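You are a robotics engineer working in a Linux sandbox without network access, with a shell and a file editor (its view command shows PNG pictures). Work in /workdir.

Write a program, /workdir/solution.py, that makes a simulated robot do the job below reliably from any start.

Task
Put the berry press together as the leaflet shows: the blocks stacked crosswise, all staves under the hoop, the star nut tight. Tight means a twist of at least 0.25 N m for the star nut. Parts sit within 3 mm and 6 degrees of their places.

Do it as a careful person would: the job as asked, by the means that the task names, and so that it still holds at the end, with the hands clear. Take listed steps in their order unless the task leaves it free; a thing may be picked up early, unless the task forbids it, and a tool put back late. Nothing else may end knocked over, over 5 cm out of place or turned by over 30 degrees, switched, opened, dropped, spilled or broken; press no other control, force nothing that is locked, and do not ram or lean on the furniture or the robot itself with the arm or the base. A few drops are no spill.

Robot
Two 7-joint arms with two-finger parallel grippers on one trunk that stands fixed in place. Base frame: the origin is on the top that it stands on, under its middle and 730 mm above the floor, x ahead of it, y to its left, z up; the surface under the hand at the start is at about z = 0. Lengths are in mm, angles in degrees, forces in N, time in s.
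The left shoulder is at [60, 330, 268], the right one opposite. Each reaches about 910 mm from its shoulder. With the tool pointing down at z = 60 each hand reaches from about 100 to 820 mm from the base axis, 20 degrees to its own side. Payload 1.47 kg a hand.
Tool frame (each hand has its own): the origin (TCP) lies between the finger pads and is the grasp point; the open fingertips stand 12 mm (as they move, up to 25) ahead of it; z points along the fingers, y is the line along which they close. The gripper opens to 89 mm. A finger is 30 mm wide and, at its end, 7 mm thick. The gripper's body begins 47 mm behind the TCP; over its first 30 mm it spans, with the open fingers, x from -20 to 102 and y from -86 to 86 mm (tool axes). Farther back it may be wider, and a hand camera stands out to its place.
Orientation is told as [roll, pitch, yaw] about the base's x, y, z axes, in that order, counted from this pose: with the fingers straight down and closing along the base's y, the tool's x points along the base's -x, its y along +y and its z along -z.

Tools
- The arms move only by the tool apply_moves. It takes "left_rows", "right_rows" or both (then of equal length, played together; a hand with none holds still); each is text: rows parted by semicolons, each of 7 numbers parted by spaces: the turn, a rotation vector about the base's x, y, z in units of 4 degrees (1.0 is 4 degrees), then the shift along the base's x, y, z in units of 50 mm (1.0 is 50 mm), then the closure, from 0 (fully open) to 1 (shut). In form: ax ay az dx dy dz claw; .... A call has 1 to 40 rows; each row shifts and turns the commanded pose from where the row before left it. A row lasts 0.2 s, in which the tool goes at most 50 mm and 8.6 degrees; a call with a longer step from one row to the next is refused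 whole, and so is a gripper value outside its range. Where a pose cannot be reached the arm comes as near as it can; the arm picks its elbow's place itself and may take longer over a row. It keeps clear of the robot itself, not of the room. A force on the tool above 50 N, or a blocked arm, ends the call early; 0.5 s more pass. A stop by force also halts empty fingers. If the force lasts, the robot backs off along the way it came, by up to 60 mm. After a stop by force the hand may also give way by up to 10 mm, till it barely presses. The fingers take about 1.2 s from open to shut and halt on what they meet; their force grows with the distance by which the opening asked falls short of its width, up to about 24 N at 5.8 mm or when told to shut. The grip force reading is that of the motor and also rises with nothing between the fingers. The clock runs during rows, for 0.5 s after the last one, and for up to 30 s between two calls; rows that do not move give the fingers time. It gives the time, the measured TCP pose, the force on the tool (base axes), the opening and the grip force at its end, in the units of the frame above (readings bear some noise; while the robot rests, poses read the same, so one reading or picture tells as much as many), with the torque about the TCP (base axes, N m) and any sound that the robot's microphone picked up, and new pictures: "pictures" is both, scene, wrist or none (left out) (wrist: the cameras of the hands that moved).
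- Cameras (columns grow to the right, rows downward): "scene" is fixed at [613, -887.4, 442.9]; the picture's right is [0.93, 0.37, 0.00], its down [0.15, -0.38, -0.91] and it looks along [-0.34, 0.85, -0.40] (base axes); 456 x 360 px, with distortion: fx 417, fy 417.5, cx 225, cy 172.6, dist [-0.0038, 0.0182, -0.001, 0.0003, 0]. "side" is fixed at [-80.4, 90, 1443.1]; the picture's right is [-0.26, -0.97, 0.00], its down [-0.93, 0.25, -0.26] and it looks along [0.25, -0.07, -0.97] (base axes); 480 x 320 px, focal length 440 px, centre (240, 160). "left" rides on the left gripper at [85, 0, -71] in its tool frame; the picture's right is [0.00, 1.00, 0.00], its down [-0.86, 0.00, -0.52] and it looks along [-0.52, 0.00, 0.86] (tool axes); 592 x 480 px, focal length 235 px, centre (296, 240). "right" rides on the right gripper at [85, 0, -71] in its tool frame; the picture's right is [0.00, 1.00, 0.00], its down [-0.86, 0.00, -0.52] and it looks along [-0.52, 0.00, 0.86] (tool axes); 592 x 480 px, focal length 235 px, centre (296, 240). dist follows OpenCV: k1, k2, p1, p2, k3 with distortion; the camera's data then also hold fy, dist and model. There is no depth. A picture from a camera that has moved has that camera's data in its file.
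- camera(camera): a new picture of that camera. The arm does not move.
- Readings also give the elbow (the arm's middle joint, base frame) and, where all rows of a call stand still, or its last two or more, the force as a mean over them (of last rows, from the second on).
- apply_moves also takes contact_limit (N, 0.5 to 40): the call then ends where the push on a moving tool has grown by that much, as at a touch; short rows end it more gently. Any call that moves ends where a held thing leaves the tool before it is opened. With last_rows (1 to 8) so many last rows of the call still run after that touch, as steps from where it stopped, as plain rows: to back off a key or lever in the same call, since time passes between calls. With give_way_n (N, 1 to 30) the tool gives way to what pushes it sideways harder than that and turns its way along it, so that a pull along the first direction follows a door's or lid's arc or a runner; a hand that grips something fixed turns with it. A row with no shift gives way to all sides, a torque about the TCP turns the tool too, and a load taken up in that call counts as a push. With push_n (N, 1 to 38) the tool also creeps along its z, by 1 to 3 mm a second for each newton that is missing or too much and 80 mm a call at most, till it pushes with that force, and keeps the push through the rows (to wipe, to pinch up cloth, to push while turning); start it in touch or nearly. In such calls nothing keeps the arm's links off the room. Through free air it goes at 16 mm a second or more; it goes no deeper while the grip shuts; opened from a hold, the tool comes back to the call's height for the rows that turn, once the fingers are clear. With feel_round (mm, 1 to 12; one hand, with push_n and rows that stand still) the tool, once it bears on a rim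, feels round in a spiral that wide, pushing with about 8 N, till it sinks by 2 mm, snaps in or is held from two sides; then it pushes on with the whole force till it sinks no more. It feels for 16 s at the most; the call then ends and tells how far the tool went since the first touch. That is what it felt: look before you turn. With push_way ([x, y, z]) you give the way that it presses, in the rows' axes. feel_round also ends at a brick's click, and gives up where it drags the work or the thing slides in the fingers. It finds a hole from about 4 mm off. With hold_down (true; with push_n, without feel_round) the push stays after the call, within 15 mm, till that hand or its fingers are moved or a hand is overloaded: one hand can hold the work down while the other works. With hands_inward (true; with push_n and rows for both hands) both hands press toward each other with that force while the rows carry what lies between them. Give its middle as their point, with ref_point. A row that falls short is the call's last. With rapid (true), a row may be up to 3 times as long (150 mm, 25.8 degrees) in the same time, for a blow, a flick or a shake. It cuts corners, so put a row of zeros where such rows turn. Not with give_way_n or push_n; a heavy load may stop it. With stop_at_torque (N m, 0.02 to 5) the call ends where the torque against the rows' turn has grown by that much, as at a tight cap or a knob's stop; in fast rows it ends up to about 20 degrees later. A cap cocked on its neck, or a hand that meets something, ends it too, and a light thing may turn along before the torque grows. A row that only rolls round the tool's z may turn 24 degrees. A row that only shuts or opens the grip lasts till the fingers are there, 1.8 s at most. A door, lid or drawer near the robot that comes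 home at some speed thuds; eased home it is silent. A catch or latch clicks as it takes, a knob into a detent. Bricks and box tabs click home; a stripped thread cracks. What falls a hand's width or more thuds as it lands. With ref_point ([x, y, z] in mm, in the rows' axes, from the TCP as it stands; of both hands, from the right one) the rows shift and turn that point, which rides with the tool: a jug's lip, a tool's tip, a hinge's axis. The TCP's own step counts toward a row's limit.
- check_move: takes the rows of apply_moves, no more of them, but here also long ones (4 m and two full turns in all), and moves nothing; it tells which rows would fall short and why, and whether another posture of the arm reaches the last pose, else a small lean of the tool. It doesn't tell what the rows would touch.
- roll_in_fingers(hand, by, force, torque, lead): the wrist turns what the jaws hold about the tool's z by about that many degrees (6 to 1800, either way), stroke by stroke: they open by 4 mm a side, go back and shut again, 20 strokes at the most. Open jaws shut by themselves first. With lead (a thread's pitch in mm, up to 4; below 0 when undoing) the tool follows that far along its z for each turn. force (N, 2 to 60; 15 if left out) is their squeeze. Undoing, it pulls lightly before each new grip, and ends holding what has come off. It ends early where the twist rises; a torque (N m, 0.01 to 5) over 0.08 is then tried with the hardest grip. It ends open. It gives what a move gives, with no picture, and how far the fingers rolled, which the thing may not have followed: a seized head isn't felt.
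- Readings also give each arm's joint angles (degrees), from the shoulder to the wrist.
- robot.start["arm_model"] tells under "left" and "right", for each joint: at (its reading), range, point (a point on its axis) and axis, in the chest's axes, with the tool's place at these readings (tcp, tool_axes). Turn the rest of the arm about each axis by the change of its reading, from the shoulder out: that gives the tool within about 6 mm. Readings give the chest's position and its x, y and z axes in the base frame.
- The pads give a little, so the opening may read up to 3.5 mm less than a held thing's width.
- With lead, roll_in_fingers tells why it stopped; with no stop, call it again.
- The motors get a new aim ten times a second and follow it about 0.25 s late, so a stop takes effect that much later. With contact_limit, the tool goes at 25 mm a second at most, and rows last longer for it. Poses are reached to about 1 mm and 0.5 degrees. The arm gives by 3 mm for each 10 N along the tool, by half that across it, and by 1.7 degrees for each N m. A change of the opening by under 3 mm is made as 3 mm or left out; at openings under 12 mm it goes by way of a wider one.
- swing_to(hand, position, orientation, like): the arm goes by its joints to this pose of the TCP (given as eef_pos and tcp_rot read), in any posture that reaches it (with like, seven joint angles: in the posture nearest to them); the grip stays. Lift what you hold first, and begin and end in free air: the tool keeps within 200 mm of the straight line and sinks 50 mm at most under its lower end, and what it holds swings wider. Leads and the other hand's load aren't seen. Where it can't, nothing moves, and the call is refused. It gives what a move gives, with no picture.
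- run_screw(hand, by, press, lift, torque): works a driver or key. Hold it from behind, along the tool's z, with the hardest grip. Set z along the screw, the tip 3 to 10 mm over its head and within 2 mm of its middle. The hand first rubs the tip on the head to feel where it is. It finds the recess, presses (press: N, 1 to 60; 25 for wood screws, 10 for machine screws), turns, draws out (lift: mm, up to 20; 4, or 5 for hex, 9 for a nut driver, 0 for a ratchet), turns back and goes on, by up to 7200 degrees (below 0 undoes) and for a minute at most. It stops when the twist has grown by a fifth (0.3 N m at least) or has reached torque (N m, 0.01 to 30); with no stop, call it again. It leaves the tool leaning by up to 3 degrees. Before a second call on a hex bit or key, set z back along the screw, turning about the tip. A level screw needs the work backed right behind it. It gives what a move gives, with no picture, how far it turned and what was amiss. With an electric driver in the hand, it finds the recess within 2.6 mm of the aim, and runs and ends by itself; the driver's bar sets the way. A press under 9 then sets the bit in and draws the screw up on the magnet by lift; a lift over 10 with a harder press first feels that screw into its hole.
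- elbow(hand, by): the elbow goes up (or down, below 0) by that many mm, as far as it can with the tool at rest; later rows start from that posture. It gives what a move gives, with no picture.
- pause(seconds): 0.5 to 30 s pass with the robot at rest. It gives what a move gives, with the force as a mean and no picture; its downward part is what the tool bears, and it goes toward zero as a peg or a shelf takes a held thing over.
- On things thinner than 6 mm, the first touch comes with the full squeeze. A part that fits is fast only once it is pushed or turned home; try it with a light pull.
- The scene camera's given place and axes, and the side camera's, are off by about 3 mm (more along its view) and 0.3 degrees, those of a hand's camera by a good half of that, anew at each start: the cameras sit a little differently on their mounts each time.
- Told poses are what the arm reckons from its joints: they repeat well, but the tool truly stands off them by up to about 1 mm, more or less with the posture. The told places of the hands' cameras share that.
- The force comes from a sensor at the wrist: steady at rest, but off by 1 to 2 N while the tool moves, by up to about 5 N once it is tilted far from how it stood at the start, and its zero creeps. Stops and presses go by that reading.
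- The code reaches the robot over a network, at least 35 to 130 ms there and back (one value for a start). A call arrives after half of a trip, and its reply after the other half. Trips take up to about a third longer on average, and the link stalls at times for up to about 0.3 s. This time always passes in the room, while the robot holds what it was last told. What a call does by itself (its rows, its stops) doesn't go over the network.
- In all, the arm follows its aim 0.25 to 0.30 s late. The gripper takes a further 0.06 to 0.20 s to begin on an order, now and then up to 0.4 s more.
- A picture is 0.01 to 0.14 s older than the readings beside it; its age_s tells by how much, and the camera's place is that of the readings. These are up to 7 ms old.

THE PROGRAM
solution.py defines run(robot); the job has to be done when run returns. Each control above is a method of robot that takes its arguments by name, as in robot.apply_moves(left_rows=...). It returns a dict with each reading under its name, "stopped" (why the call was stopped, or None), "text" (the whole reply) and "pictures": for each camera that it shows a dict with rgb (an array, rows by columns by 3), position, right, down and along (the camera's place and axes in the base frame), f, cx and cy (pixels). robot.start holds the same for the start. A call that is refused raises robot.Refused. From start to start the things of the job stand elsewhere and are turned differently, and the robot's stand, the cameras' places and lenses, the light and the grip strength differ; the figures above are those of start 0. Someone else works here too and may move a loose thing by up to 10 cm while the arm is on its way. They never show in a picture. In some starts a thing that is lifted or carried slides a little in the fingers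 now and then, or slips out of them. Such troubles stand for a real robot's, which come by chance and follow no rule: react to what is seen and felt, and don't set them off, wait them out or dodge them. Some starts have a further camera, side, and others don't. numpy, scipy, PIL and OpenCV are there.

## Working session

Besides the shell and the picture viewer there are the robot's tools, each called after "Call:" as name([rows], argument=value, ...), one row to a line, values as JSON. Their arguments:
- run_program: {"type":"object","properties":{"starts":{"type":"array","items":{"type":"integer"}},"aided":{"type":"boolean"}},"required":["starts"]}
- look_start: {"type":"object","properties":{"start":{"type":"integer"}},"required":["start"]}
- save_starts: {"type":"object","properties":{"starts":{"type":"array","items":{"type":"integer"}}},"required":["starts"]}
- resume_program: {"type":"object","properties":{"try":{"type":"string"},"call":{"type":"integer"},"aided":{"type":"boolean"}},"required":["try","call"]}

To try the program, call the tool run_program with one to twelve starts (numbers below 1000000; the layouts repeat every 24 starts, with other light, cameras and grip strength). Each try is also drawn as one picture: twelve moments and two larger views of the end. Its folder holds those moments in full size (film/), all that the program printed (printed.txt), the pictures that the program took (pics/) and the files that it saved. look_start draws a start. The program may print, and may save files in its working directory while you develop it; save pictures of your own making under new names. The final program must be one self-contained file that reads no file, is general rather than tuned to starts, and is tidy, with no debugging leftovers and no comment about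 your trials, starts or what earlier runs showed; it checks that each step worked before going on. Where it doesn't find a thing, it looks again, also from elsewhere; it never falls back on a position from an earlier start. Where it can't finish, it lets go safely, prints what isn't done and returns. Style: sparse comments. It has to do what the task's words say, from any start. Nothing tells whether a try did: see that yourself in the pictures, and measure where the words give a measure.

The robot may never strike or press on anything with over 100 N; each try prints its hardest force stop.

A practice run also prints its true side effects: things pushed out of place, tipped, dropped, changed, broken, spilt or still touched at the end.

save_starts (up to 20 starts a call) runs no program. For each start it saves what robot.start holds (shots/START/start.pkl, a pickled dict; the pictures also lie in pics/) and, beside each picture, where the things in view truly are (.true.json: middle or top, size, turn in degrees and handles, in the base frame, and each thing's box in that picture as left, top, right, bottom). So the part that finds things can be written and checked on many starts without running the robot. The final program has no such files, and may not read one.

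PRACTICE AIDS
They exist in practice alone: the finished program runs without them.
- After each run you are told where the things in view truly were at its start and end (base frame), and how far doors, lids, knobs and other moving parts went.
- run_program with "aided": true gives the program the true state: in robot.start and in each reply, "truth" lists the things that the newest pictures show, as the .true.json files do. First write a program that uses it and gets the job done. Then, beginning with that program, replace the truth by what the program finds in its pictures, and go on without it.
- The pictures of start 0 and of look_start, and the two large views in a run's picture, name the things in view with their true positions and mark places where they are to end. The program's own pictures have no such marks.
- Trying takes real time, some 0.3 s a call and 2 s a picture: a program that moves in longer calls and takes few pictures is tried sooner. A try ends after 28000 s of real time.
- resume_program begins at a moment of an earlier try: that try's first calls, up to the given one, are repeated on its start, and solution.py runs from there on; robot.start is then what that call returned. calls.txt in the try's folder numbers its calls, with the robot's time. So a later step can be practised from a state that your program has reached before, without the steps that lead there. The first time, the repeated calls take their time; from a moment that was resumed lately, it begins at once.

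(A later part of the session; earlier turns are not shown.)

Call:
run_program(starts=[148,198,202,142,143,201,141,136,137,139,128,146], aided=true)

```text
start 148: the program ran to its end; ended at 1334 s after 700 calls; force stops 0; side effects: none; picture: runs/056_start148/film.png
truly, at the start (base frame, mm): round strainer middle [360.0, 110.0, 18.0], turned -90.0 degrees; half pressing plate middle [359.0, 351.0, 15.0], turned -9.0 degrees; half pressing plate middle [239.0, 213.0, 16.0], turned -167.0 degrees; press block middle [223.0, 310.0, 21.0], turned -153.0 degrees; press block middle [153.0, 29.0, 11.0], turned 99.0 degrees; press block middle [156.0, -54.0, 18.0], turned 25.0 degrees; press block middle [137.0, -415.0, 13.0], turned -87.0 degrees; red thrust disc middle [392.0, -262.0, 13.0], turned 156.0 degrees; basket stave middle [509.0, -31.0, 58.0], turned -120.0 degrees; basket stave middle [527.0, 50.0, 50.0], turned 53.0 degrees; basket stave middle [578.0, 292.0, 6.0], turned 81.0 degrees; basket stave middle [576.0, 263.0, 16.0], turned 128.0 degrees; basket stave middle [441.0, 287.0, 58.0], turned 73.0 degrees; basket stave middle [507.0, -233.0, 58.0], turned -32.0 degrees; basket stave middle [499.0, -141.0, 58.0], turned 138.0 degrees; basket stave middle [492.0, -504.0, 50.0], turned 179.0 degrees
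truly, at the end (base frame, mm): round strainer middle [340.0, -75.0, 45.0], turned 127.0 degrees; half pressing plate middle [314.0, -74.0, 48.0], turned 90.0 degrees; half pressing plate middle [366.0, -74.0, 48.0], turned -90.0 degrees; press block middle [340.0, -94.0, 69.0], turned -180.0 degrees; press block middle [360.0, -75.0, 95.0], turned -90.0 degrees; press block middle [340.0, -54.0, 69.0], turned 0.0 degrees; press block middle [318.0, -74.0, 95.0], turned -90.0 degrees; red thrust disc middle [340.0, -74.0, 113.0], turned -158.0 degrees; basket stave middle [360.0, -136.0, 86.0], turned -162.0 degrees; basket stave middle [392.0, -37.0, 86.0], turned -54.0 degrees; basket stave middle [276.0, -75.0, 86.0], turned -90.0 degrees; basket stave middle [288.0, -112.0, 86.0], turned 125.0 degrees; basket stave middle [359.0, -14.0, 86.0], turned -19.0 degrees; basket stave middle [404.0, -74.0, 86.0], turned 90.0 degrees; basket stave middle [391.0, -112.0, 86.0], turned -126.0 degrees; basket stave middle [320.0, -135.0, 86.0], turned 163.0 degrees
The press is put together and the star nut is tight.

start 198: the program ran to its end; ended at 1623 s after 1174 calls; force stops 0; side effects: none; picture: runs/056_start198/film.png
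truly, at the start (base frame, mm): round strainer middle [360.0, 210.0, 18.0], turned -90.0 degrees; half pressing plate middle [393.0, 419.0, 16.0], turned 92.0 degrees; half pressing plate middle [306.0, 360.0, 16.0], turned -90.0 degrees; press block middle [189.0, 398.0, 21.0], turned -67.0 degrees; press block middle [148.0, -58.0, 11.0], turned 113.0 degrees; press block middle [82.0, -163.0, 13.0], turned -126.0 degrees; press block middle [172.0, -275.0, 19.0], turned 63.0 degrees; red thrust disc middle [366.0, -155.0, 13.0], turned -180.0 degrees; basket stave middle [566.0, 199.0, 16.0], turned 106.0 degrees; basket stave middle [498.0, 133.0, 58.0], turned 24.0 degrees; basket stave middle [335.0, 465.0, 50.0], turned 58.0 degrees; basket stave middle [574.0, 450.0, 6.0], turned -84.0 degrees; basket stave middle [580.0, 328.0, 6.0], turned 53.0 degrees; basket stave middle [492.0, -28.0, 58.0], turned -143.0 degrees; basket stave middle [562.0, -84.0, 45.0], turned -26.0 degrees; basket stave middle [577.0, -403.0, 6.0], turned 52.0 degrees
truly, at the end (base frame, mm): round strainer middle [341.0, 26.0, 46.0], turned -105.0 degrees; half pressing plate middle [313.0, 25.0, 48.0], turned 90.0 degrees; half pressing plate middle [366.0, 26.0, 48.0], turned -89.0 degrees; press block middle [341.0, 4.0, 69.0], turned 180.0 degrees; press block middle [361.0, 25.0, 95.0], turned 90.0 degrees; press block middle [341.0, 46.0, 69.0], turned 180.0 degrees; press block middle [-2.0, -70.0, 11.0], turned 3.0 degrees; red thrust disc middle [366.0, -155.0, 13.0], turned -180.0 degrees; basket stave middle [566.0, 199.0, 16.0], turned 106.0 degrees; basket stave middle [498.0, 133.0, 58.0], turned 24.0 degrees; basket stave middle [335.0, 465.0, 50.0], turned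 58.0 degrees; basket stave middle [574.0, 450.0, 6.0], turned -84.0 degrees; basket stave middle [580.0, 328.0, 6.0], turned 53.0 degrees; basket stave middle [492.0, -28.0, 58.0], turned -143.0 degrees; basket stave middle [562.0, -84.0, 45.0], turned -26.0 degrees; basket stave middle [577.0, -403.0, 6.0], turned 52.0 degrees
Stopped: no headway with the upper blocks.
Not done: upper blocks, thrust disc, staves, hoop, star nut, tightening the star nut

start 202: the program ran to its end; ended at 1917 s after 1154 calls; force stops 0; side effects: none; picture: runs/056_start202/film.png
truly, at the start (base frame, mm): round strainer middle [286.0, 174.0, 18.0], turned 6.0 degrees; half pressing plate middle [341.0, 310.0, 16.0], turned -90.0 degrees; half pressing plate middle [232.0, 359.0, 16.0], turned 76.0 degrees; press block middle [147.0, 258.0, 21.0], turned 24.0 degrees; press block middle [98.0, 50.0, 17.0], turned 12.0 degrees; press block middle [92.0, -75.0, 11.0], turned 119.0 degrees; press block middle [-28.0, -240.0, 13.0], turned 139.0 degrees; red thrust disc middle [340.0, -195.0, 13.0], turned -90.0 degrees; basket stave middle [424.0, 84.0, 58.0], turned 173.0 degrees; basket stave middle [373.0, 140.0, 58.0], turned 31.0 degrees; basket stave middle [476.0, 408.0, 50.0], turned -91.0 degrees; basket stave middle [493.0, 276.0, 50.0], turned -118.0 degrees; basket stave middle [477.0, 361.0, 50.0], turned 35.0 degrees; basket stave middle [508.0, -178.0, 27.0], turned -99.0 degrees; basket stave middle [441.0, -113.0, 58.0], turned 112.0 degrees; basket stave middle [533.0, -364.0, 6.0], turned 74.0 degrees
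truly, at the end (base frame, mm): round strainer middle [291.0, -25.0, 45.0], turned 5.0 degrees; half pressing plate middle [317.0, -25.0, 48.0], turned -89.0 degrees; half pressing plate middle [265.0, -25.0, 48.0], turned 89.0 degrees; press block middle [290.0, -45.0, 69.0], turned 0.0 degrees; press block middle [311.0, -24.0, 95.0], turned -90.0 degrees; press block middle [290.0, -5.0, 69.0], turned -1.0 degrees; press block middle [269.0, -25.0, 95.0], turned 90.0 degrees; red thrust disc middle [290.0, -25.0, 113.0], turned -93.0 degrees; basket stave middle [226.0, -24.0, 86.0], turned 90.0 degrees; basket stave middle [342.0, 13.0, 86.0], turned -54.0 degrees; basket stave middle [354.0, -25.0, 86.0], turned 90.0 degrees; basket stave middle [310.0, 36.0, 86.0], turned 162.0 degrees; basket stave middle [238.0, -62.0, 86.0], turned -54.0 degrees; basket stave middle [270.0, -86.0, 86.0], turned -18.0 degrees; basket stave middle [341.0, -62.0, 86.0], turned 54.0 degrees; basket stave middle [270.0, 36.0, 86.0], turned -162.0 degrees
The press is put together and the star nut is tight.

start 142: the program ran to its end; ended at 1531 s after 826 calls; force stops 0; side effects: none; picture: runs/056_start142/film.png
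truly, at the start (base frame, mm): round strainer middle [392.0, 100.0, 18.0], turned -87.0 degrees; half pressing plate middle [391.0, 260.0, 16.0], turned -90.0 degrees; half pressing plate middle [267.0, 127.0, 16.0], turned -160.0 degrees; press block middle [90.0, 225.0, 13.0], turned -102.0 degrees; press block middle [183.0, -76.0, 21.0], turned 105.0 degrees; press block middle [77.0, -154.0, 13.0], turned 105.0 degrees; press block middle [153.0, -371.0, 11.0], turned -85.0 degrees; red thrust disc middle [390.0, -245.0, 13.0], turned -90.0 degrees; basket stave middle [498.0, -75.0, 58.0], turned -123.0 degrees; basket stave middle [559.0, 52.0, 45.0], turned -174.0 degrees; basket stave middle [576.0, 274.0, 6.0], turned 58.0 degrees; basket stave middle [527.0, 183.0, 50.0], turned 15.0 degrees; basket stave middle [439.0, 228.0, 58.0], turned -105.0 degrees; basket stave middle [488.0, -151.0, 58.0], turned 58.0 degrees; basket stave middle [558.0, -208.0, 23.0], turned -88.0 degrees; basket stave middle [211.0, -473.0, 58.0], turned -171.0 degrees
truly, at the end (base frame, mm): round strainer middle [340.0, -74.0, 45.0], turned -116.0 degrees; half pressing plate middle [315.0, -75.0, 48.0], turned 87.0 degrees; half pressing plate middle [367.0, -75.0, 48.0], turned -93.0 degrees; press block middle [318.0, -75.0, 95.0], turned 90.0 degrees; press block middle [340.0, -52.0, 69.0], turned 0.0 degrees; press block middle [340.0, -95.0, 69.0], turned 0.0 degrees; press block middle [360.0, -75.0, 95.0], turned -90.0 degrees; red thrust disc middle [341.0, -75.0, 113.0], turned -60.0 degrees; basket stave middle [360.0, -136.0, 86.0], turned -162.0 degrees; basket stave middle [404.0, -75.0, 86.0], turned -90.0 degrees; basket stave middle [276.0, -75.0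, 86.0], turned -90.0 degrees; basket stave middle [392.0, -38.0, 86.0], turned -54.0 degrees; basket stave middle [288.0, -113.0, 86.0], turned 126.0 degrees; basket stave middle [288.0, -37.0, 86.0], turned 54.0 degrees; basket stave middle [320.0, -135.0, 86.0], turned -18.0 degrees; basket stave middle [360.0, -14.0, 86.0], turned -18.0 degrees
The press is put together and the star nut is tight.

start 143: the program ran to its end; ended at 1397 s after 780 calls; force stops 0; side effects: none; picture: runs/056_start143/film.png
truly, at the start (base frame, mm): round strainer middle [310.0, 260.0, 18.0], turned -90.0 degrees; half pressing plate middle [341.0, 410.0, 16.0], turned -90.0 degrees; half pressing plate middle [207.0, 462.0, 16.0], turned 60.0 degrees; press block middle [172.0, 351.0, 21.0], turned -80.0 degrees; press block middle [100.0, 127.0, 17.0], turned -57.0 degrees; press block middle [143.0, -210.0, 21.0], turned 173.0 degrees; press block middle [19.0, -244.0, 13.0], turned 158.0 degrees; red thrust disc middle [340.0, -95.0, 13.0], turned -90.0 degrees; basket stave middle [475.0, 177.0, 50.0], turned 81.0 degrees; basket stave middle [435.0, 120.0, 58.0], turned -168.0 degrees; basket stave middle [286.0, 514.0, 50.0], turned 57.0 degrees; basket stave middle [429.0, 513.0, 50.0], turned 63.0 degrees; basket stave middle [492.0, 434.0, 50.0], turned -160.0 degrees; basket stave middle [508.0, -70.0, 23.0], turned 4.0 degrees; basket stave middle [426.0, 69.0, 58.0], turned 21.0 degrees; basket stave middle [420.0, -193.0, 58.0], turned -90.0 degrees
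truly, at the end (base frame, mm): round strainer middle [290.0, 75.0, 45.0], turned -83.0 degrees; half pressing plate middle [264.0, 76.0, 48.0], turned 90.0 degrees; half pressing plate middle [315.0, 74.0, 48.0], turned -89.0 degrees; press block middle [269.0, 75.0, 95.0], turned -90.0 degrees; press block middle [290.0, 95.0, 69.0], turned 180.0 degrees; press block middle [290.0, 54.0, 69.0], turned 0.0 degrees; press block middle [312.0, 75.0, 95.0], turned -90.0 degrees; red thrust disc middle [290.0, 76.0, 113.0], turned -75.0 degrees; basket stave middle [342.0, 113.0, 86.0], turned 126.0 degrees; basket stave middle [270.0, 14.0, 86.0], turned 163.0 degrees; basket stave middle [354.0, 75.0, 86.0], turned -89.0 degrees; basket stave middle [238.0, 37.0, 86.0], turned -54.0 degrees; basket stave middle [310.0, 136.0, 86.0], turned 162.0 degrees; basket stave middle [238.0, 113.0, 86.0], turned 54.0 degrees; basket stave middle [226.0, 75.0, 86.0], turned -90.0 degrees; basket stave middle [309.0, 14.0, 86.0], turned -162.0 degrees
The press is put together and the star nut is tight.

start 201: the program ran to its end; ended at 1339 s after 680 calls; force stops 0; side effects: none; picture: runs/056_start201/film.png
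truly, at the start (base frame, mm): round strainer middle [310.0, 260.0, 18.0], turned -90.0 degrees; half pressing plate middle [341.0, 410.0, 16.0], turned -90.0 degrees; half pressing plate middle [226.0, 481.0, 16.0], turned -153.0 degrees; press block middle [109.0, 431.0, 18.0], turned -122.0 degrees; press block middle [99.0, 213.0, 17.0], turned 38.0 degrees; press block middle [163.0, -196.0, 21.0], turned -1.0 degrees; press block middle [1.0, -216.0, 13.0], turned -116.0 degrees; red thrust disc middle [320.0, -80.0, 13.0], turned 160.0 degrees; basket stave middle [480.0, 287.0, 50.0], turned -106.0 degrees; basket stave middle [393.0, 244.0, 58.0], turned -95.0 degrees; basket stave middle [452.0, 373.0, 58.0], turned 120.0 degrees; basket stave middle [328.0, 513.0, 50.0], turned 80.0 degrees; basket stave middle [382.0, 512.0, 50.0], turned 10.0 degrees; basket stave middle [457.0, 85.0, 58.0], turned -22.0 degrees; basket stave middle [428.0, 41.0, 58.0], turned 135.0 degrees; basket stave middle [420.0, -193.0, 58.0], turned -90.0 degrees
truly, at the end (base frame, mm): round strainer middle [291.0, 75.0, 45.0], turned -104.0 degrees; half pressing plate middle [316.0, 76.0, 48.0], turned -90.0 degrees; half pressing plate middle [266.0, 75.0, 48.0], turned 90.0 degrees; press block middle [290.0, 56.0, 69.0], turned 180.0 degrees; press block middle [311.0, 75.0, 95.0], turned 90.0 degrees; press block middle [290.0, 96.0, 69.0], turned 0.0 degrees; press block middle [269.0, 75.0, 95.0], turned 90.0 degrees; red thrust disc middle [290.0, 75.0, 113.0], turned 161.0 degrees; basket stave middle [342.0, 113.0, 86.0], turned 126.0 degrees; basket stave middle [226.0, 75.0, 86.0], turned -91.0 degrees; basket stave middle [354.0, 75.0, 86.0], turned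 89.0 degrees; basket stave middle [309.0, 14.0, 86.0], turned 18.0 degrees; basket stave middle [270.0, 135.0, 86.0], turned 18.0 degrees; basket stave middle [238.0, 37.0, 86.0], turned -54.0 degrees; basket stave middle [310.0, 136.0, 86.0], turned 162.0 degrees; basket stave middle [342.0, 38.0, 86.0], turned -126.0 degrees
The press is put together and the star nut is tight.

start 141: the program ran to its end; ended at 537 s after 403 calls; force stops 0; side effects: press block is still touched; picture: runs/056_start141/film.png
truly, at the start (base frame, mm): round strainer middle [362.0, 223.0, 18.0], turned 104.0 degrees; half pressing plate middle [391.0, 360.0, 16.0], turned -90.0 degrees; half pressing plate middle [295.0, 414.0, 16.0], turned -121.0 degrees; press block middle [154.0, 288.0, 11.0], turned 95.0 degrees; press block middle [169.0, 158.0, 19.0], turned 113.0 degrees; press block middle [171.0, -207.0, 20.0], turned 155.0 degrees; press block middle [161.0, -292.0, 18.0], turned 141.0 degrees; red thrust disc middle [390.0, -145.0, 13.0], turned -90.0 degrees; basket stave middle [465.0, 95.0, 58.0], turned -116.0 degrees; basket stave middle [556.0, 71.0, 6.0], turned -20.0 degrees; basket stave middle [484.0, 442.0, 58.0], turned -166.0 degrees; basket stave middle [384.0, 441.0, 58.0], turned -36.0 degrees; basket stave middle [496.0, 266.0, 58.0], turned -78.0 degrees; basket stave middle [474.0, 10.0, 58.0], turned 21.0 degrees; basket stave middle [485.0, -34.0, 58.0], turned 128.0 degrees; basket stave middle [506.0, -207.0, 58.0], turned 33.0 degrees
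truly, at the end (base frame, mm): round strainer middle [340.0, 24.0, 46.0], turned 95.0 degrees; half pressing plate middle [367.0, 27.0, 48.0], turned -89.0 degrees; half pressing plate middle [315.0, 26.0, 48.0], turned 90.0 degrees; press block middle [155.0, 289.0, 19.0], turned 94.0 degrees; press block middle [169.0, 158.0, 19.0], turned 113.0 degrees; press block middle [339.0, 45.0, 69.0], turned 180.0 degrees; press block middle [161.0, -292.0, 18.0], turned 141.0 degrees; red thrust disc middle [390.0, -145.0, 13.0], turned -90.0 degrees; basket stave middle [465.0, 95.0, 58.0], turned -116.0 degrees; basket stave middle [556.0, 71.0, 6.0], turned -20.0 degrees; basket stave middle [484.0, 442.0, 58.0], turned -166.0 degrees; basket stave middle [384.0, 441.0, 58.0], turned -36.0 degrees; basket stave middle [496.0, 266.0, 58.0], turned -78.0 degrees; basket stave middle [474.0, 10.0, 58.0], turned 21.0 degrees; basket stave middle [485.0, -34.0, 58.0], turned 128.0 degrees; basket stave middle [506.0, -207.0, 58.0], turned 33.0 degrees
ABORT 4 seated, best 4

start 136: the program ran to its end; ended at 1414 s after 716 calls; force stops 0; side effects: none; picture: runs/056_start136/film.png
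truly, at the start (base frame, mm): round strainer middle [360.0, 110.0, 18.0], turned -90.0 degrees; half pressing plate middle [399.0, 298.0, 16.0], turned -122.0 degrees; half pressing plate middle [306.0, 260.0, 16.0], turned -90.0 degrees; press block middle [193.0, 293.0, 21.0], turned -157.0 degrees; press block middle [157.0, -34.0, 11.0], turned 85.0 degrees; press block middle [105.0, -97.0, 13.0], turned 117.0 degrees; press block middle [198.0, -387.0, 21.0], turned -158.0 degrees; red thrust disc middle [390.0, -245.0, 13.0], turned -90.0 degrees; basket stave middle [493.0, 22.0, 58.0], turned -159.0 degrees; basket stave middle [558.0, 58.0, 24.0], turned -111.0 degrees; basket stave middle [535.0, 223.0, 50.0], turned -78.0 degrees; basket stave middle [364.0, 205.0, 58.0], turned 173.0 degrees; basket stave middle [587.0, 311.0, 6.0], turned -99.0 degrees; basket stave middle [555.0, -160.0, 6.0], turned -22.0 degrees; basket stave middle [530.0, -46.0, 50.0], turned -106.0 degrees; basket stave middle [446.0, -350.0, 58.0], turned -89.0 degrees
truly, at the end (base frame, mm): round strainer middle [340.0, -75.0, 45.0], turned 128.0 degrees; half pressing plate middle [315.0, -75.0, 48.0], turned 90.0 degrees; half pressing plate middle [366.0, -74.0, 48.0], turned -90.0 degrees; press block middle [318.0, -75.0, 95.0], turned 90.0 degrees; press block middle [361.0, -75.0, 95.0], turned 90.0 degrees; press block middle [341.0, -54.0, 69.0], turned -180.0 degrees; press block middle [340.0, -96.0, 69.0], turned 180.0 degrees; red thrust disc middle [341.0, -75.0, 113.0], turned -60.0 degrees; basket stave middle [288.0, -112.0, 86.0], turned 126.0 degrees; basket stave middle [276.0, -74.0, 86.0], turned 90.0 degrees; basket stave middle [360.0, -14.0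, 86.0], turned -18.0 degrees; basket stave middle [392.0, -37.0, 86.0], turned 125.0 degrees; basket stave middle [392.0, -112.0, 86.0], turned 54.0 degrees; basket stave middle [320.0, -14.0, 86.0], turned -162.0 degrees; basket stave middle [360.0, -135.0, 86.0], turned -162.0 degrees; basket stave middle [289.0, -37.0, 86.0], turned 54.0 degrees
The press is put together and the star nut is tight.

start 137: the program ran to its end; ended at 1312 s after 711 calls; force stops 0; side effects: none; picture: runs/056_start137/film.png
truly, at the start (base frame, mm): round strainer middle [398.0, 102.0, 18.0], turned -101.0 degrees; half pressing plate middle [391.0, 260.0, 16.0], turned -90.0 degrees; half pressing plate middle [298.0, 340.0, 16.0], turned 17.0 degrees; press block middle [170.0, 225.0, 19.0], turned -151.0 degrees; press block middle [150.0, 44.0, 11.0], turned -103.0 degrees; press block middle [161.0, -169.0, 18.0], turned 144.0 degrees; press block middle [146.0, -393.0, 17.0], turned -150.0 degrees; red thrust disc middle [490.0, -98.0, 13.0], turned 172.0 degrees; basket stave middle [498.0, 90.0, 58.0], turned 88.0 degrees; basket stave middle [506.0, 31.0, 58.0], turned -8.0 degrees; basket stave middle [412.0, 341.0, 58.0], turned 53.0 degrees; basket stave middle [530.0, 273.0, 50.0], turned -56.0 degrees; basket stave middle [545.0, 211.0, 50.0], turned 95.0 degrees; basket stave middle [554.0, -5.0, 33.0], turned -178.0 degrees; basket stave middle [559.0, -202.0, 21.0], turned 91.0 degrees; basket stave middle [470.0, -343.0, 58.0], turned -90.0 degrees
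truly, at the end (base frame, mm): round strainer middle [340.0, -75.0, 45.0], turned -131.0 degrees; half pressing plate middle [367.0, -75.0, 48.0], turned -89.0 degrees; half pressing plate middle [314.0, -75.0, 48.0], turned 90.0 degrees; press block middle [340.0, -54.0, 69.0], turned -1.0 degrees; press block middle [361.0, -74.0, 95.0], turned 90.0 degrees; press block middle [340.0, -96.0, 69.0], turned 0.0 degrees; press block middle [318.0, -75.0, 95.0], turned 90.0 degrees; red thrust disc middle [340.0, -75.0, 113.0], turned 82.0 degrees; basket stave middle [276.0, -75.0, 86.0], turned 90.0 degrees; basket stave middle [404.0, -75.0, 86.0], turned -90.0 degrees; basket stave middle [359.0, -14.0, 86.0], turned -18.0 degrees; basket stave middle [288.0, -113.0, 86.0], turned -54.0 degrees; basket stave middle [392.0, -37.0, 86.0], turned 126.0 degrees; basket stave middle [320.0, -135.0, 86.0], turned 162.0 degrees; basket stave middle [320.0, -14.0, 86.0], turned -162.0 degrees; basket stave middle [359.0, -135.0, 86.0], turned 18.0 degrees
The press is put together and the star nut is tight.

start 139: the program ran to its end; ended at 1383 s after 756 calls; force stops 0; side effects: none; picture: runs/056_start139/film.png
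truly, at the start (base frame, mm): round strainer middle [338.0, 213.0, 18.0], turned 111.0 degrees; half pressing plate middle [377.0, 461.0, 13.0], turned -179.0 degrees; half pressing plate middle [264.0, 377.0, 16.0], turned 81.0 degrees; press block middle [149.0, 410.0, 17.0], turned 159.0 degrees; press block middle [154.0, 13.0, 17.0], turned 54.0 degrees; press block middle [153.0, 123.0, 18.0], turned 22.0 degrees; press block middle [209.0, -280.0, 21.0], turned 155.0 degrees; red thrust disc middle [404.0, -159.0, 13.0], turned -172.0 degrees; basket stave middle [486.0, -8.0, 58.0], turned -108.0 degrees; basket stave middle [494.0, 196.0, 58.0], turned -86.0 degrees; basket stave middle [536.0, 298.0, 50.0], turned 81.0 degrees; basket stave middle [498.0, 405.0, 58.0], turned -109.0 degrees; basket stave middle [385.0, 410.0, 58.0], turned 11.0 degrees; basket stave middle [554.0, 131.0, 30.0], turned 92.0 degrees; basket stave middle [497.0, -56.0, 58.0], turned 41.0 degrees; basket stave middle [580.0, -299.0, 6.0], turned -81.0 degrees
truly, at the end (base frame, mm): round strainer middle [340.0, 26.0, 45.0], turned 110.0 degrees; half pressing plate middle [367.0, 29.0, 48.0], turned -87.0 degrees; half pressing plate middle [314.0, 24.0, 48.0], turned 91.0 degrees; press block middle [319.0, 25.0, 95.0], turned 90.0 degrees; press block middle [340.0, 4.0, 69.0], turned 0.0 degrees; press block middle [340.0, 46.0, 69.0], turned 179.0 degrees; press block middle [360.0, 25.0, 95.0], turned -90.0 degrees; red thrust disc middle [340.0, 25.0, 113.0], turned -153.0 degrees; basket stave middle [360.0, -35.0, 86.0], turned -162.0 degrees; basket stave middle [392.0, 62.0, 86.0], turned -54.0 degrees; basket stave middle [288.0, -13.0, 86.0], turned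 -54.0 degrees; basket stave middle [404.0, 25.0, 86.0], turned 90.0 degrees; basket stave middle [360.0, 86.0, 86.0], turned -18.0 degrees; basket stave middle [276.0, 25.0, 86.0], turned -90.0 degrees; basket stave middle [288.0, 63.0, 86.0], turned 54.0 degrees; basket stave middle [320.0, -35.0, 86.0], turned -18.0 degrees
The press is put together and the star nut is tight.

start 128: the program ran to its end; ended at 1324 s after 723 calls; force stops 0; side effects: none; picture: runs/056_start128/film.png
truly, at the start (base frame, mm): round strainer middle [337.0, 209.0, 18.0], turned -76.0 degrees; half pressing plate middle [421.0, 338.0, 16.0], turned 89.0 degrees; half pressing plate middle [309.0, 428.0, 16.0], turned 45.0 degrees; press block middle [186.0, 368.0, 21.0], turned 139.0 degrees; press block middle [54.0, 124.0, 13.0], turned -14.0 degrees; press block middle [145.0, 63.0, 11.0], turned -111.0 degrees; press block middle [172.0, -299.0, 19.0], turned 56.0 degrees; red thrust disc middle [381.0, -138.0, 13.0], turned 49.0 degrees; basket stave middle [470.0, 62.0, 58.0], turned 121.0 degrees; basket stave middle [484.0, 2.0, 58.0], turned -36.0 degrees; basket stave middle [545.0, 385.0, 50.0], turned 44.0 degrees; basket stave middle [399.0, 430.0, 58.0], turned 10.0 degrees; basket stave middle [543.0, 294.0, 50.0], turned 165.0 degrees; basket stave middle [543.0, -39.0, 11.0], turned -90.0 degrees; basket stave middle [532.0, -161.0, 50.0], turned -59.0 degrees; basket stave middle [470.0, -243.0, 58.0], turned -90.0 degrees
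truly, at the end (base frame, mm): round strainer middle [341.0, 25.0, 45.0], turned -82.0 degrees; half pressing plate middle [315.0, 25.0, 48.0], turned 89.0 degrees; half pressing plate middle [366.0, 25.0, 48.0], turned -91.0 degrees; press block middle [341.0, 5.0, 69.0], turned 0.0 degrees; press block middle [341.0, 46.0, 69.0], turned 180.0 degrees; press block middle [318.0, 25.0, 95.0], turned 90.0 degrees; press block middle [361.0, 25.0, 95.0], turned 90.0 degrees; red thrust disc middle [340.0, 25.0, 113.0], turned 49.0 degrees; basket stave middle [288.0, -12.0, 86.0], turned 126.0 degrees; basket stave middle [276.0, 26.0, 86.0], turned -90.0 degrees; basket stave middle [392.0, 63.0, 86.0], turned -54.0 degrees; basket stave middle [320.0, -35.0, 86.0], turned -18.0 degrees; basket stave middle [360.0, 86.0, 86.0], turned 162.0 degrees; basket stave middle [320.0, 86.0, 86.0], turned 18.0 degrees; basket stave middle [404.0, 26.0, 86.0], turned 90.0 degrees; basket stave middle [288.0, 62.0, 86.0], turned -126.0 degrees
The press is put together and the star nut is tight.

start 146: the program ran to its end; ended at 1525 s after 902 calls; force stops 0; side effects: none; picture: runs/056_start146/film.png
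truly, at the start (base frame, mm): round strainer middle [348.0, 111.0, 18.0], turned 129.0 degrees; half pressing plate middle [375.0, 271.0, 16.0], turned 90.0 degrees; half pressing plate middle [246.0, 297.0, 16.0], turned -95.0 degrees; press block middle [32.0, 205.0, 13.0], turned -101.0 degrees; press block middle [183.0, 102.0, 21.0], turned 51.0 degrees; press block middle [170.0, -236.0, 19.0], turned 64.0 degrees; press block middle [146.0, -416.0, 17.0], turned 153.0 degrees; red thrust disc middle [501.0, -58.0, 13.0], turned -97.0 degrees; basket stave middle [470.0, 85.0, 58.0], turned -90.0 degrees; basket stave middle [573.0, 93.0, 8.0], turned 93.0 degrees; basket stave middle [500.0, 176.0, 58.0], turned 69.0 degrees; basket stave middle [501.0, 283.0, 58.0], turned 134.0 degrees; basket stave middle [417.0, 356.0, 50.0], turned -16.0 degrees; basket stave middle [560.0, -202.0, 13.0], turned -86.0 degrees; basket stave middle [486.0, 2.0, 58.0], turned 158.0 degrees; basket stave middle [569.0, -342.0, 6.0], turned 96.0 degrees
truly, at the end (base frame, mm): round strainer middle [340.0, -75.0, 45.0], turned -7.0 degrees; half pressing plate middle [314.0, -75.0, 48.0], turned 91.0 degrees; half pressing plate middle [365.0, -74.0, 48.0], turned -88.0 degrees; press block middle [340.0, -54.0, 69.0], turned 180.0 degrees; press block middle [340.0, -95.0, 69.0], turned 0.0 degrees; press block middle [320.0, -76.0, 95.0], turned -90.0 degrees; press block middle [361.0, -76.0, 95.0], turned -91.0 degrees; red thrust disc middle [340.0, -76.0, 113.0], turned -37.0 degrees; basket stave middle [392.0, -37.0, 86.0], turned -54.0 degrees; basket stave middle [320.0, -14.0, 86.0], turned -162.0 degrees; basket stave middle [288.0, -113.0, 86.0], turned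 -55.0 degrees; basket stave middle [320.0, -135.0, 86.0], turned 162.0 degrees; basket stave middle [404.0, -75.0, 86.0], turned -90.0 degrees; basket stave middle [392.0, -113.0, 86.0], turned 54.0 degrees; basket stave middle [360.0, -15.0, 86.0], turned 162.0 degrees; basket stave middle [288.0, -38.0, 86.0], turned 54.0 degrees
The press is put together and the star nut is tight.
```

```bash
cd /workdir
./brief 056_start141 056_start198 | cut -c1-170 | head -150
```

```text
== 056_start141
 102   120  290 SURVEY  ['(-0.1 0.2 -0.1 2.4 -0.6 -0.9)', '(-1.0 2.1 -0.3 0.1 -1.1 -1.0)'] missing []
 112   172  327    SOUND ['thud']
 112   172  327 TROUBLE the left hand did not get through
 113   173  327 FIND ([array([362.94, 222.63, 171.34])],) 0
 169   217  372 SURVEY  ['(-0.1 0.2 -0.1 2.4 -0.6 -0.9)', '(-1.0 2.1 -0.3 0.1 -1.1 -1.0)'] missing []
 196   276  464   LOWER  calls 11 height -1.9 side (-1.4 0.4)
 238   333  523 AUDIT 5
 238   333  524      half plate (367.1 28.2 47.1) y-85.6 t0.1 sc0.68L LOOSE ERR(1.1 0.2 -0.9) true y-85.0 t0 
 238   333  524   CHECK half plate (367.1 28.2 47.1) y-85.6 t0.1 sc0.68L NOT SEATED (2.8 4.4) ERR(1.1 0.2 -0.9) true y-85.0 t0 
 266   372  584 AUDIT 5
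 266   372  584      half plate (367.3 28.6 47.0) y-85.8 t0.1 sc0.68L LOOSE ERR(1.3 1.6 -1.0) true y-86.0 t0 
 294   411  637 AUDIT 5
 338   486  734 PLAN lower blocks 2.0s block (154.9 288.9 11.0) y94.7 t90.0 sc0.74L left ASIDE to (235.2 385.5 20.8) gap 3.3 18.6 cost 34.1 1.5 6.3 w 74 op 89.0 86 tilt 4
 350   511  753 TROUBLE the left hand did not get through
 351   512  754   REPLAN put 2
 354   513  755 TROUBLE the left hand did not get through
 355   514  756   REPLAN put 2
 358   515  758 TROUBLE the left hand did not get through
 359   516  758   REPLAN put 2
 362   517  760 TROUBLE the left hand did not get through
 363   517  761   REPLAN put 0
 366   519  763 TROUBLE the left hand did not get through
 367   519  763   REPLAN put 0
 370   520  765 TROUBLE the left hand did not get through
 371   521  766   REPLAN put 0
 374   522  767 TROUBLE the left hand did not get through
 375   523  768   REPLAN put 0
 378   524  770 TROUBLE the left hand did not get through
 379   525  771   REPLAN put 0
 382   526  772 TROUBLE the left hand did not get through
 383   527  773   REPLAN put 0
 386   528  775 TROUBLE the left hand did not get through
 387   529  776   REPLAN put 0
 390   530  777 TROUBLE the left hand did not get through
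 391   531  778   REPLAN put 0
 394   532  780 TROUBLE the left hand did not get through
 395   533  781   REPLAN put 0
 398   534  783 TROUBLE the left hand did not get through
 399   535  784   REPLAN put 0
 402   536  786 TROUBLE the left hand did not get through
 403   537  787 ABORT 4 seated, best 4
 403   537  787 END undone ['lower blocks', 'upper blocks', 'thrust disc', 'staves', 'hoop', 'star nut'] robot time 583
== 056_start198
 108   122  288 SURVEY  ['(0.9 1.2 -1.9 -0.6 -0.1 -2.2)', '(1.9 -1.3 -0.0 1.3 0.3 -0.3)'] missing []
 153   237  403 PLAN half plates 0.2s half plate (306.1 359.6 15.7) y-89.9 t0.0 sc0.75L right ASIDE to (299.3 324.0 7.9) gap 30.0 30.0 cost 2.3 1.0 2.3 w 50 op 72 62 tilt
 166   260  425    SOUND ['thud']
 166   260  425 TROUBLE the right hand did not get through
 167   261  426 FIND ([array([306.88, 359.21, 175.23])],) 0
 226   305  472 SURVEY  ['(0.9 1.2 -1.9 -0.6 -0.1 -2.2)', '(1.9 -1.3 -0.0 1.3 0.3 -0.3)'] missing []
 226   305  472 PLAN half plates 0.3s half plate (308.1 360.7 15.7) y-85.3 t0.0 sc0.76L right ASIDE to (299.3 324.0 7.9) gap 30.0 30.0 cost 2.3 1.0 2.3 w 50 op 72 62 tilt
 312   458  658 PLAN upper blocks 5.0s block (148.2 -58.5 10.9) y112.5 t90.0 sc0.81L right ASIDE to (225.2 193.9 19.0) gap 11.4 15.6 cost 3.6 2.0 2.1 w 26 op 41 38 tilt 0
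 334   502  703 PLAN upper blocks 2.2s block (225.0 193.7 19.0) y113.0 t90.0 sc0.56L left ASIDE to (225.2 193.9 21.0) gap 23.5 26.9 cost 4.4 1.5 11.0 w 74 op 89.0 86 tilt
 379   581  797 PLAN upper blocks 2.3s block (172.5 -274.3 18.4) y63.3 t14.1 sc0.73 right ASIDE to (225.2 193.9 21.0) gap 9.0 27.7 cost 14.9 1.5 5.6 w 22 op 44 34 tilt 40
 392   603  818    REFUSED swing_to it found no way there; nothing moved
 393   603  818    REFUSED swing_to it found no way there; nothing moved
 394   603  819    REFUSED swing_to it found no way there; nothing moved
 395   605  821    SOUND ['thud']
 395   605  821 TROUBLE the right arm was stopped on its way
 396   606  822 FIND ([array([ 161.84, -145.44,  218.84])],) 0
 453   647  875 SURVEY  ['(0.9 1.2 -1.9 -0.6 -0.1 -2.2)', '(1.9 -1.3 -0.0 1.3 0.3 -0.3)'] missing []
 453   647 1017 PLAN failed upper blocks could not make out or take hold of: block
 453   647 1017 TROUBLE could not make out or take hold of: block
 453   647 1017 FIND ([array([ -1.13, -70.08,  11.  ])],) 1
 527   724 1083 SURVEY  ['(0.9 1.2 -1.9 -0.6 -0.1 -2.2)', '(1.9 -1.3 -0.0 1.3 0.3 -0.3)'] missing []
 527   724 1237 PLAN failed upper blocks could not make out or take hold of: block
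 527   724 1237 TROUBLE could not make out or take hold of: block
 527   724 1237 FIND ([array([ -0.93, -70.41,  11.05])],) 2
 577   809 1301 SURVEY  ['(0.9 1.2 -1.9 -0.6 -0.1 -2.2)', '(1.9 -1.3 -0.0 1.3 0.3 -0.3)'] missing []
 577   809 1454 PLAN failed upper blocks could not make out or take hold of: block
 577   809 1454 TROUBLE could not make out or take hold of: block
 577   809 1454 FIND ([array([ -0.7 , -69.16,  10.97])],) 0
 633   883 1509 SURVEY  ['(0.9 1.2 -1.9 -0.6 -0.1 -2.2)', '(1.9 -1.3 -0.0 1.3 0.3 -0.3)'] missing []
 633   883 1637 PLAN failed upper blocks could not make out or take hold of: block
 633   883 1637 TROUBLE could not make out or take hold of: block
 633   883 1637 FIND ([array([ -1.17, -70.29,  11.  ])],) 1
 707   961 1705 SURVEY  ['(0.9 1.2 -1.9 -0.6 -0.1 -2.2)', '(1.9 -1.3 -0.0 1.3 0.3 -0.3)'] missing []
 707   961 1857 PLAN failed upper blocks could not make out or take hold of: block
 707   961 1857 TROUBLE could not make out or take hold of: block
 707   961 1857 FIND ([array([ -0.84, -70.49,  11.03])],) 2
 757  1048 1934 SURVEY  ['(0.9 1.2 -1.9 -0.6 -0.1 -2.2)', '(1.9 -1.3 -0.0 1.3 0.3 -0.3)'] missing []
 757  1048 2090 PLAN failed upper blocks could not make out or take hold of: block
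 757  1048 2090 TROUBLE could not make out or take hold of: block
 757  1048 2090 FIND ([array([ -0.74, -69.05,  11.03])],) 0
 813  1118 2162 SURVEY  ['(0.9 1.2 -1.9 -0.6 -0.1 -2.2)', '(1.9 -1.3 -0.0 1.3 0.3 -0.3)'] missing []
 813  1118 2327 PLAN failed upper blocks could not make out or take hold of: block
 813  1118 2327 TROUBLE could not make out or take hold of: block
 813  1118 2327 FIND ([array([ -1.27, -70.09,  11.03])],) 1
 887  1196 2404 SURVEY  ['(0.9 1.2 -1.9 -0.6 -0.1 -2.2)', '(1.9 -1.3 -0.0 1.3 0.3 -0.3)'] missing []
 887  1196 2576 PLAN failed upper blocks could not make out or take hold of: block
 887  1196 2576 TROUBLE could not make out or take hold of: block
 887  1196 2576 FIND ([array([ -0.73, -70.41,  11.02])],) 2
 937  1280 2637 SURVEY  ['(0.9 1.2 -1.9 -0.6 -0.1 -2.2)', '(1.9 -1.3 -0.0 1.3 0.3 -0.3)'] missing []
 937  1280 2785 PLAN failed upper blocks could not make out or take hold of: block
 937  1280 2785 TROUBLE could not make out or take hold of: block
 937  1280 2785 FIND ([array([ -0.77, -69.22,  10.95])],) 0
 993  1352 2841 SURVEY  ['(0.9 1.2 -1.9 -0.6 -0.1 -2.2)', '(1.9 -1.3 -0.0 1.3 0.3 -0.3)'] missing []
 993  1352 3017 PLAN failed upper blocks could not make out or take hold of: block
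 993  1352 3017 TROUBLE could not make out or take hold of: block
 993  1352 3017 FIND ([array([ -1.1 , -70.14,  11.01])],) 1
1067  1433 3092 SURVEY  ['(0.9 1.2 -1.9 -0.6 -0.1 -2.2)', '(1.9 -1.3 -0.0 1.3 0.3 -0.3)'] missing []
1067  1433 3264 PLAN failed upper blocks could not make out or take hold of: block
1067  1433 3264 TROUBLE could not make out or take hold of: block
1067  1433 3264 FIND ([array([ -0.82, -70.47,  11.  ])],) 2
1117  1520 3334 SURVEY  ['(0.9 1.2 -1.9 -0.6 -0.1 -2.2)', '(1.9 -1.3 -0.0 1.3 0.3 -0.3)'] missing []
1117  1520 3511 PLAN failed upper blocks could not make out or take hold of: block
1117  1520 3511 TROUBLE could not make out or take hold of: block
1117  1520 3511 FIND ([array([ -0.79, -69.15,  10.96])],) 0
1173  1590 3567 SURVEY  ['(0.9 1.2 -1.9 -0.6 -0.1 -2.2)', '(1.9 -1.3 -0.0 1.3 0.3 -0.3)'] missing []
1173  1590 3728 PLAN failed upper blocks could not make out or take hold of: block
1173  1590 3728 TROUBLE could not make out or take hold of: block
1174  1623 3745 END undone ['upper blocks', 'thrust disc', 'staves', 'hoop', 'star nut'] robot time 1356
```

```bash
cd /workdir && ./lg 056_start141 336 366 all; ./lg 056_start198 379 397 all; tail -5 runs/056_start141/calls.txt | cut -c1-300
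```

```text
 336   484  730       . apply r (338.5 51.9 86.0) (0.0 -30.1 -90.1) F (0.7 -0.8 -0.2) op 86.1 j7 -23 
 337   486  731       . apply r (338.9 52.3 135.7) (0.0 -30.1 -90.1) F (0.5 -0.6 -0.7) op 86.1 j7 -24 
 338   486  732    refine block (337.5 44.9 69.5) y0.0 t0.1 sc0.55L moved (-0.9 -0.8 0.0) 0.2 ERR(-1.5 -0.1 0.5) true y180.0 t0 True
 338   486  732    press moved (0.2 -0.2 0.0) 0.07 (338.2 24.5 8.9 -0.2 -0.0 -0.1)
 338   486  732   CHECK block (337.5 44.9 69.5) y0.0 t0.1 sc0.55L seated (1.3 0.2) ERR(-1.5 -0.1 0.5) true y180.0 t0 
 338   486  734 PLAN lower blocks 2.0s block (154.9 288.9 11.0) y94.7 t90.0 sc0.74L left ASIDE to (235.2 385.5 20.8) gap 3.3 18.6 cost 34.1 1.5 6.3 w 74 op 89.0 86 tilt 44 45
 340   489  736       . apply r (337.8 52.2 197.4) (0.0 -30.1 -90.1) F (0.7 -0.9 -0.7) op 86.1 j7 -26 
 341   492  738       . swing r (269.6 -470.4 349.8) (0.1 -0.1 80.0) F (0.5 -0.1 -0.6) op 86.1 j7 66 
 342   493  739       . apply l (270.0 469.8 349.7) (-0.2 -0.2 -80.1) F (0.7 -0.2 0.1) op 88.8 j7 66 
 343   499  743       . swing l (169.0 289.6 195.8) (0.4 45.1 4.9) F (0.5 0.1 -0.3) op 88.8 j7 -170 
 346   505  747       . apply l (168.3 289.5 74.7) (0.4 45.1 5.0) F (0.6 0.1 -0.1) op 88.8 j7 -174 
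 347   505  748    refine block (155.0 288.8 11.0) y93.9 t90.0 sc0.69L moved (0.1 -0.1 -0.0) 0.8 ERR(1.0 0.8 -0.0) true y95.0 t90 
 348   508  750       . apply l (168.2 289.7 24.4) (0.1 45.0 3.9) F (0.5 -0.1 0.0) op 88.8 j7 -165 
 349   510  752       . apply l (168.5 289.7 24.5) (0.2 45.0 3.9) F (0.4 0.0 0.7) op 74.0 j7 -165 
 350   511  753       . apply l (169.2 289.7 32.7) (0.2 45.0 3.9) F (0.6 0.4 -0.5) op 74.0 j7 -164 
 350   511  753 TROUBLE the left hand did not get through
 351   512  754       . apply l (169.2 289.7 32.7) (0.2 45.0 3.9) F (0.8 0.4 -0.4) op 74.0 j7 -164 
 351   512  754   REPLAN put 2
 352   512  754    CHECK left hand would fall short: row 1 (row 1: the arm would meet the robot's body; short by 164.0 mm and 0.0 degrees; another posture of the arm reaches the last pose)
 354   513  755       . apply l (169.2 289.7 32.7) (0.2 45.0 3.9) F (0.7 0.3 -0.5) op 74.0 j7 -164 
 354   513  755 TROUBLE the left hand did not get through
 355   514  756       . apply l (169.2 289.7 32.7) (0.2 45.0 3.9) F (0.6 0.2 -0.5) op 74.0 j7 -164 
 355   514  756   REPLAN put 2
 356   514  756    CHECK left hand would fall short: row 1 (row 1: the arm would meet the robot's body; short by 164.0 mm and 0.0 degrees; another posture of the arm reaches the last pose)
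 358   515  758       . apply l (169.2 289.7 32.7) (0.2 45.0 3.9) F (0.5 0.3 -0.5) op 74.0 j7 -164 
 358   515  758 TROUBLE the left hand did not get through
 359   516  758       . apply l (169.2 289.7 32.7) (0.2 45.0 3.9) F (0.7 0.2 -0.3) op 74.0 j7 -164 
 359   516  758   REPLAN put 2
 360   516  759    CHECK left hand would fall short: row 1 (row 1: the arm would meet the robot's body; short by 164.0 mm and 0.0 degrees; another posture of the arm reaches the last pose)
 362   517  760       . apply l (169.2 289.7 32.7) (0.2 45.0 3.9) F (0.8 0.2 -0.5) op 74.0 j7 -164 
 362   517  760 TROUBLE the left hand did not get through
 363   517  761       . apply l (169.2 289.7 32.7) (0.2 45.0 3.9) F (0.6 0.1 -0.4) op 74.0 j7 -164 
 363   517  761   REPLAN put 0
 364   517  761    CHECK left hand would fall short: row 1 (row 1: the arm would meet the robot's body; short by 164.0 mm and 0.0 degrees; another posture of the arm reaches the last pose)
 366   519  763       . apply l (169.2 289.7 32.7) (0.2 45.0 3.9) F (0.7 0.5 -0.5) op 74.0 j7 -164 
 366   519  763 TROUBLE the left hand did not get through
 379   581  795    refine block (361.5 24.3 94.7) y-90.5 t0.2 sc0.58L moved (0.5 -0.8 -0.0) 0.4 ERR(0.5 -0.7 -0.3) true y90.0 t0 True
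 379   581  795    press moved (-0.1 0.2 0.0) 0.01 (339.5 25.1 7.9 0.1 0.1 -0.1)
 379   581  795   CHECK block (361.5 24.3 94.7) y-90.5 t0.2 sc0.58L seated (1.3 0.4) ERR(0.5 -0.7 -0.3) true y90.0 t0 
 379   581  797 PLAN upper blocks 2.3s block (172.5 -274.3 18.4) y63.3 t14.1 sc0.73 right ASIDE to (225.2 193.9 21.0) gap 9.0 27.7 cost 14.9 1.5 5.6 w 22 op 44 34 tilt 40 45
 381   584  799       . apply l (367.5 24.6 196.9) (-0.5 -30.2 180.0) F (0.9 0.7 -0.9) op 86.1 j7 31 
 382   586  801       . swing l (269.3 470.5 350.3) (0.4 -0.1 -80.0) F (0.3 1.1 -0.2) op 86.1 j7 66 
 383   587  801       . apply r (270.2 -470.0 350.0) (0.0 0.2 80.0) F (0.2 0.0 -0.2) op 44.1 j7 66 
 384   590  803       . swing r (166.3 -252.4 207.1) (-16.3 37.6 52.0) F (0.6 0.0 0.0) op 44.1 j7 170 
 387   596  808       . apply r (166.2 -252.6 87.4) (-16.1 37.6 52.0) F (0.7 0.2 -0.4) op 44.1 j7 174 
 388   596  808    refine block (172.2 -274.8 18.5) y63.0 t14.0 sc0.72 moved (-0.3 -0.5 0.1) 0.3 ERR(0.2 0.2 -0.5) true y63.0 t14 
 389   599  810       . apply r (176.2 -257.7 38.8) (-16.1 37.6 51.5) F (0.7 0.3 -0.5) op 44.1 j7 176 
 390   600  813       . apply r (176.3 -257.8 38.8) (-16.1 37.6 51.5) F (0.6 0.3 -0.3) op 21.9 j7 176 
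 391   603  817       . apply r (166.2 -252.8 208.0) (-16.1 37.6 51.5) F (0.9 0.2 -1.0) op 21.9 j7 153 
 392   603  818    REFUSED swing_to it found no way there; nothing moved
 393   603  818    REFUSED swing_to it found no way there; nothing moved
 394   603  819    REFUSED swing_to it found no way there; nothing moved
 395   605  821       . swing r (167.5 -136.3 243.2) (21.7 6.4 131.5) F (0.3 -0.5 -0.6) op 0.0 j7 90 stopped (right hand): the held thing left the tool
 395   605  821    SOUND ['thud']
 395   605  821 TROUBLE the right arm was stopped on its way
 396   606  822       . apply r (167.3 -136.7 243.6) (21.6 6.5 131.3) F (0.2 -0.1 -0.4) op 0.0 j7 91 
 396   606  822 FIND ([array([ 161.84, -145.44,  218.84])],) 0
 397   609  825       . swing r (270.3 -469.9 349.5) (0.2 0.2 80.0) F (0.3 0.0 -0.1) op 0.0 j7 66 
399 535.1 s apply_moves
400 535.4 s check_move
401 535.5 s check_move
402 536.3 s apply_moves
403 537.1 s apply_moves
```

```bash
cd /workdir && for r in runs/056_*; do echo $r refused $(grep -c REFUSED $r/log.txt) swings $(grep -c '\. swing' $r/log.txt) noway $(grep -c 'no clear way' $r/log.txt) thud $(grep -c thud $r/log.txt) trouble $(grep -c TROUBLE $r/log.txt); done; ./brief 056_start139 056_start202 056_start146 056_start142| cut -c1-170 | grep -v "SURVEY\|PLAN"
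```

```text
runs/056_start128 refused 3 swings 83 noway 0 thud 0 trouble 2
runs/056_start136 refused 0 swings 90 noway 0 thud 0 trouble 0
runs/056_start137 refused 0 swings 82 noway 0 thud 0 trouble 1
runs/056_start139 refused 0 swings 81 noway 0 thud 1 trouble 1
runs/056_start141 refused 0 swings 26 noway 0 thud 1 trouble 15
runs/056_start142 refused 5 swings 100 noway 0 thud 1 trouble 2
runs/056_start143 refused 41 swings 94 noway 3 thud 0 trouble 4
runs/056_start146 refused 1 swings 94 noway 0 thud 0 trouble 3
runs/056_start148 refused 0 swings 77 noway 0 thud 0 trouble 1
runs/056_start198 refused 3 swings 80 noway 0 thud 2 trouble 15
runs/056_start201 refused 12 swings 86 noway 0 thud 0 trouble 0
runs/056_start202 refused 11 swings 116 noway 1 thud 0 trouble 6
== 056_start139
 150   246  409   CHECK half plate (365.0 26.4 48.0) y-86.1 t0.0 sc0.45L seated (1.3 3.7) ERR(0.0 -0.6 -0.0) true y-86.0 t0 
 197   324  509   LOWER  calls 6 height 6.9 side (-0.0 -1.4)
 641  1068 1394 AUDIT 5
 651  1088 1414    SOUND ['thud']
 651  1088 1414 TROUBLE the right hand did not get through
 652  1089 1415 FIND ([array([ 344.86, -300.63,  177.76])],) 0
 755  1380 1976   NUT TOP 1.2413601349978762
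 756  1383 1978 END undone [] robot time 1753
== 056_start202
 166   265  437 TROUBLE could not make out or take hold of: half plate
 166   265  437 FIND ([array([258.  , 391.07,  15.9 ])],) 0
 224   313  482   GONE ['half plate (258.0 391.1 15.9) y76.0 t0.0 sc0.00L']
 235   342  514 TROUBLE could not make out or take hold of: half plate
 235   342  514 FIND ([array([257.96, 391.08,  15.92])],) 1
 312   399  571   GONE ['half plate (258.0 391.1 15.9) y76.0 t0.0 sc0.00L']
 400   562  783    REFUSED swing_to it found no way there; nothing moved
 402   564  785    REFUSED swing_to it found no way there; nothing moved
 403   564  785    REFUSED swing_to it found no way there; nothing moved
 405   566  787    REFUSED swing_to it found no way there; nothing moved
 406   566  787    REFUSED swing_to it found no way there; nothing moved
 408   568  789    REFUSED swing_to it found no way there; nothing moved
 409   568  789    REFUSED swing_to it found no way there; nothing moved
 411   569  790    REFUSED swing_to it found no way there; nothing moved
 412   569  790    REFUSED swing_to it found no way there; nothing moved
 414   571  791    REFUSED swing_to it found no way there; nothing moved
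 415   571  791    REFUSED swing_to it found no way there; nothing moved
 415   571  791 TROUBLE no clear way for the right arm
 686  1079 1384 TROUBLE the right hand did not get through
 687  1080 1387 FIND ([array([424.29,  83.31, 109.8 ])],) 0
 832  1293 1620   GONE ['stave (532.2 -363.4 5.8) y73.9 t90.0 sc0.74L']
 832  1293 1620 TROUBLE could not make out or take hold of: stave
 832  1293 1620 FIND ([array([ 532.16, -363.42,    5.84])],) 0
 901  1367 1693 TROUBLE the right hand did not get through
 902  1368 1696 FIND ([array([ 427.44, -436.35,  108.07])],) 1
1153  1915 2630   NUT TOP 1.5413601349978308
1154  1917 2632 END undone [] robot time 2326
== 056_start146
 157   253  417 TROUBLE could not make out or take hold of: half plate
 157   253  417 FIND ([array([276.48, 292.47,  15.84])],) 0
 215   295  460   GONE ['half plate (276.5 292.5 15.8) y-96.4 t0.0 sc0.14L']
 304   454  653 TROUBLE could not make out or take hold of: block
 304   454  653 FIND ([array([224.68, 204.54,  21.03])],) 0
 551   827 1106   CHECK stave (287.0 -113.6 86.1) y129.3 t0.0 sc0.43L seated (0.8 3.2) ERR(-1.0 -0.6 0.1) true y-54.0 t0 
 646   989 1315 TROUBLE the left hand did not get through
 647   990 1316 FIND ([array([ 558.08, -204.4 ,   68.78])],) 0
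 718  1061 1380    REFUSED swing_to it found no way there; nothing moved
 813  1212 1573 AUDIT 5
 901  1523 2244   NUT TOP 0.8413601349978421
 902  1526 2246 END undone [] robot time 2007
== 056_start142
 164   266  419 AUDIT 5
 164   266  419      half plate (365.6 -77.4 48.1) y-94.8 t0.1 sc0.71L LOOSE ERR(0.6 -1.4 0.1) true y-95.0 t0 
 164   266  419   CHECK half plate (365.6 -77.4 48.1) y-94.8 t0.1 sc0.71L NOT SEATED (1.9 4.8) ERR(0.6 -1.4 0.1) true y-95.0 t0 
 192   304  468 AUDIT 5
 261   419  608 TROUBLE the block is out of reach this way
 272   443  629    REFUSED swing_to it found no way there; nothing moved
 273   443  629    REFUSED swing_to it found no way there; nothing moved
 275   445  632    REFUSED swing_to it found no way there; nothing moved
 276   445  633    REFUSED swing_to it found no way there; nothing moved
 277   445  633    REFUSED swing_to it found no way there; nothing moved
 390   649  894    SOUND ['thud']
 390   649  894 TROUBLE the left hand did not get through
 391   650  895 FIND ([array([334.67, 123.33, 181.73])],) 0
 825  1529 2163   NUT TOP 1.3413601349978705
 826  1531 2165 END undone [] robot time 1927
```

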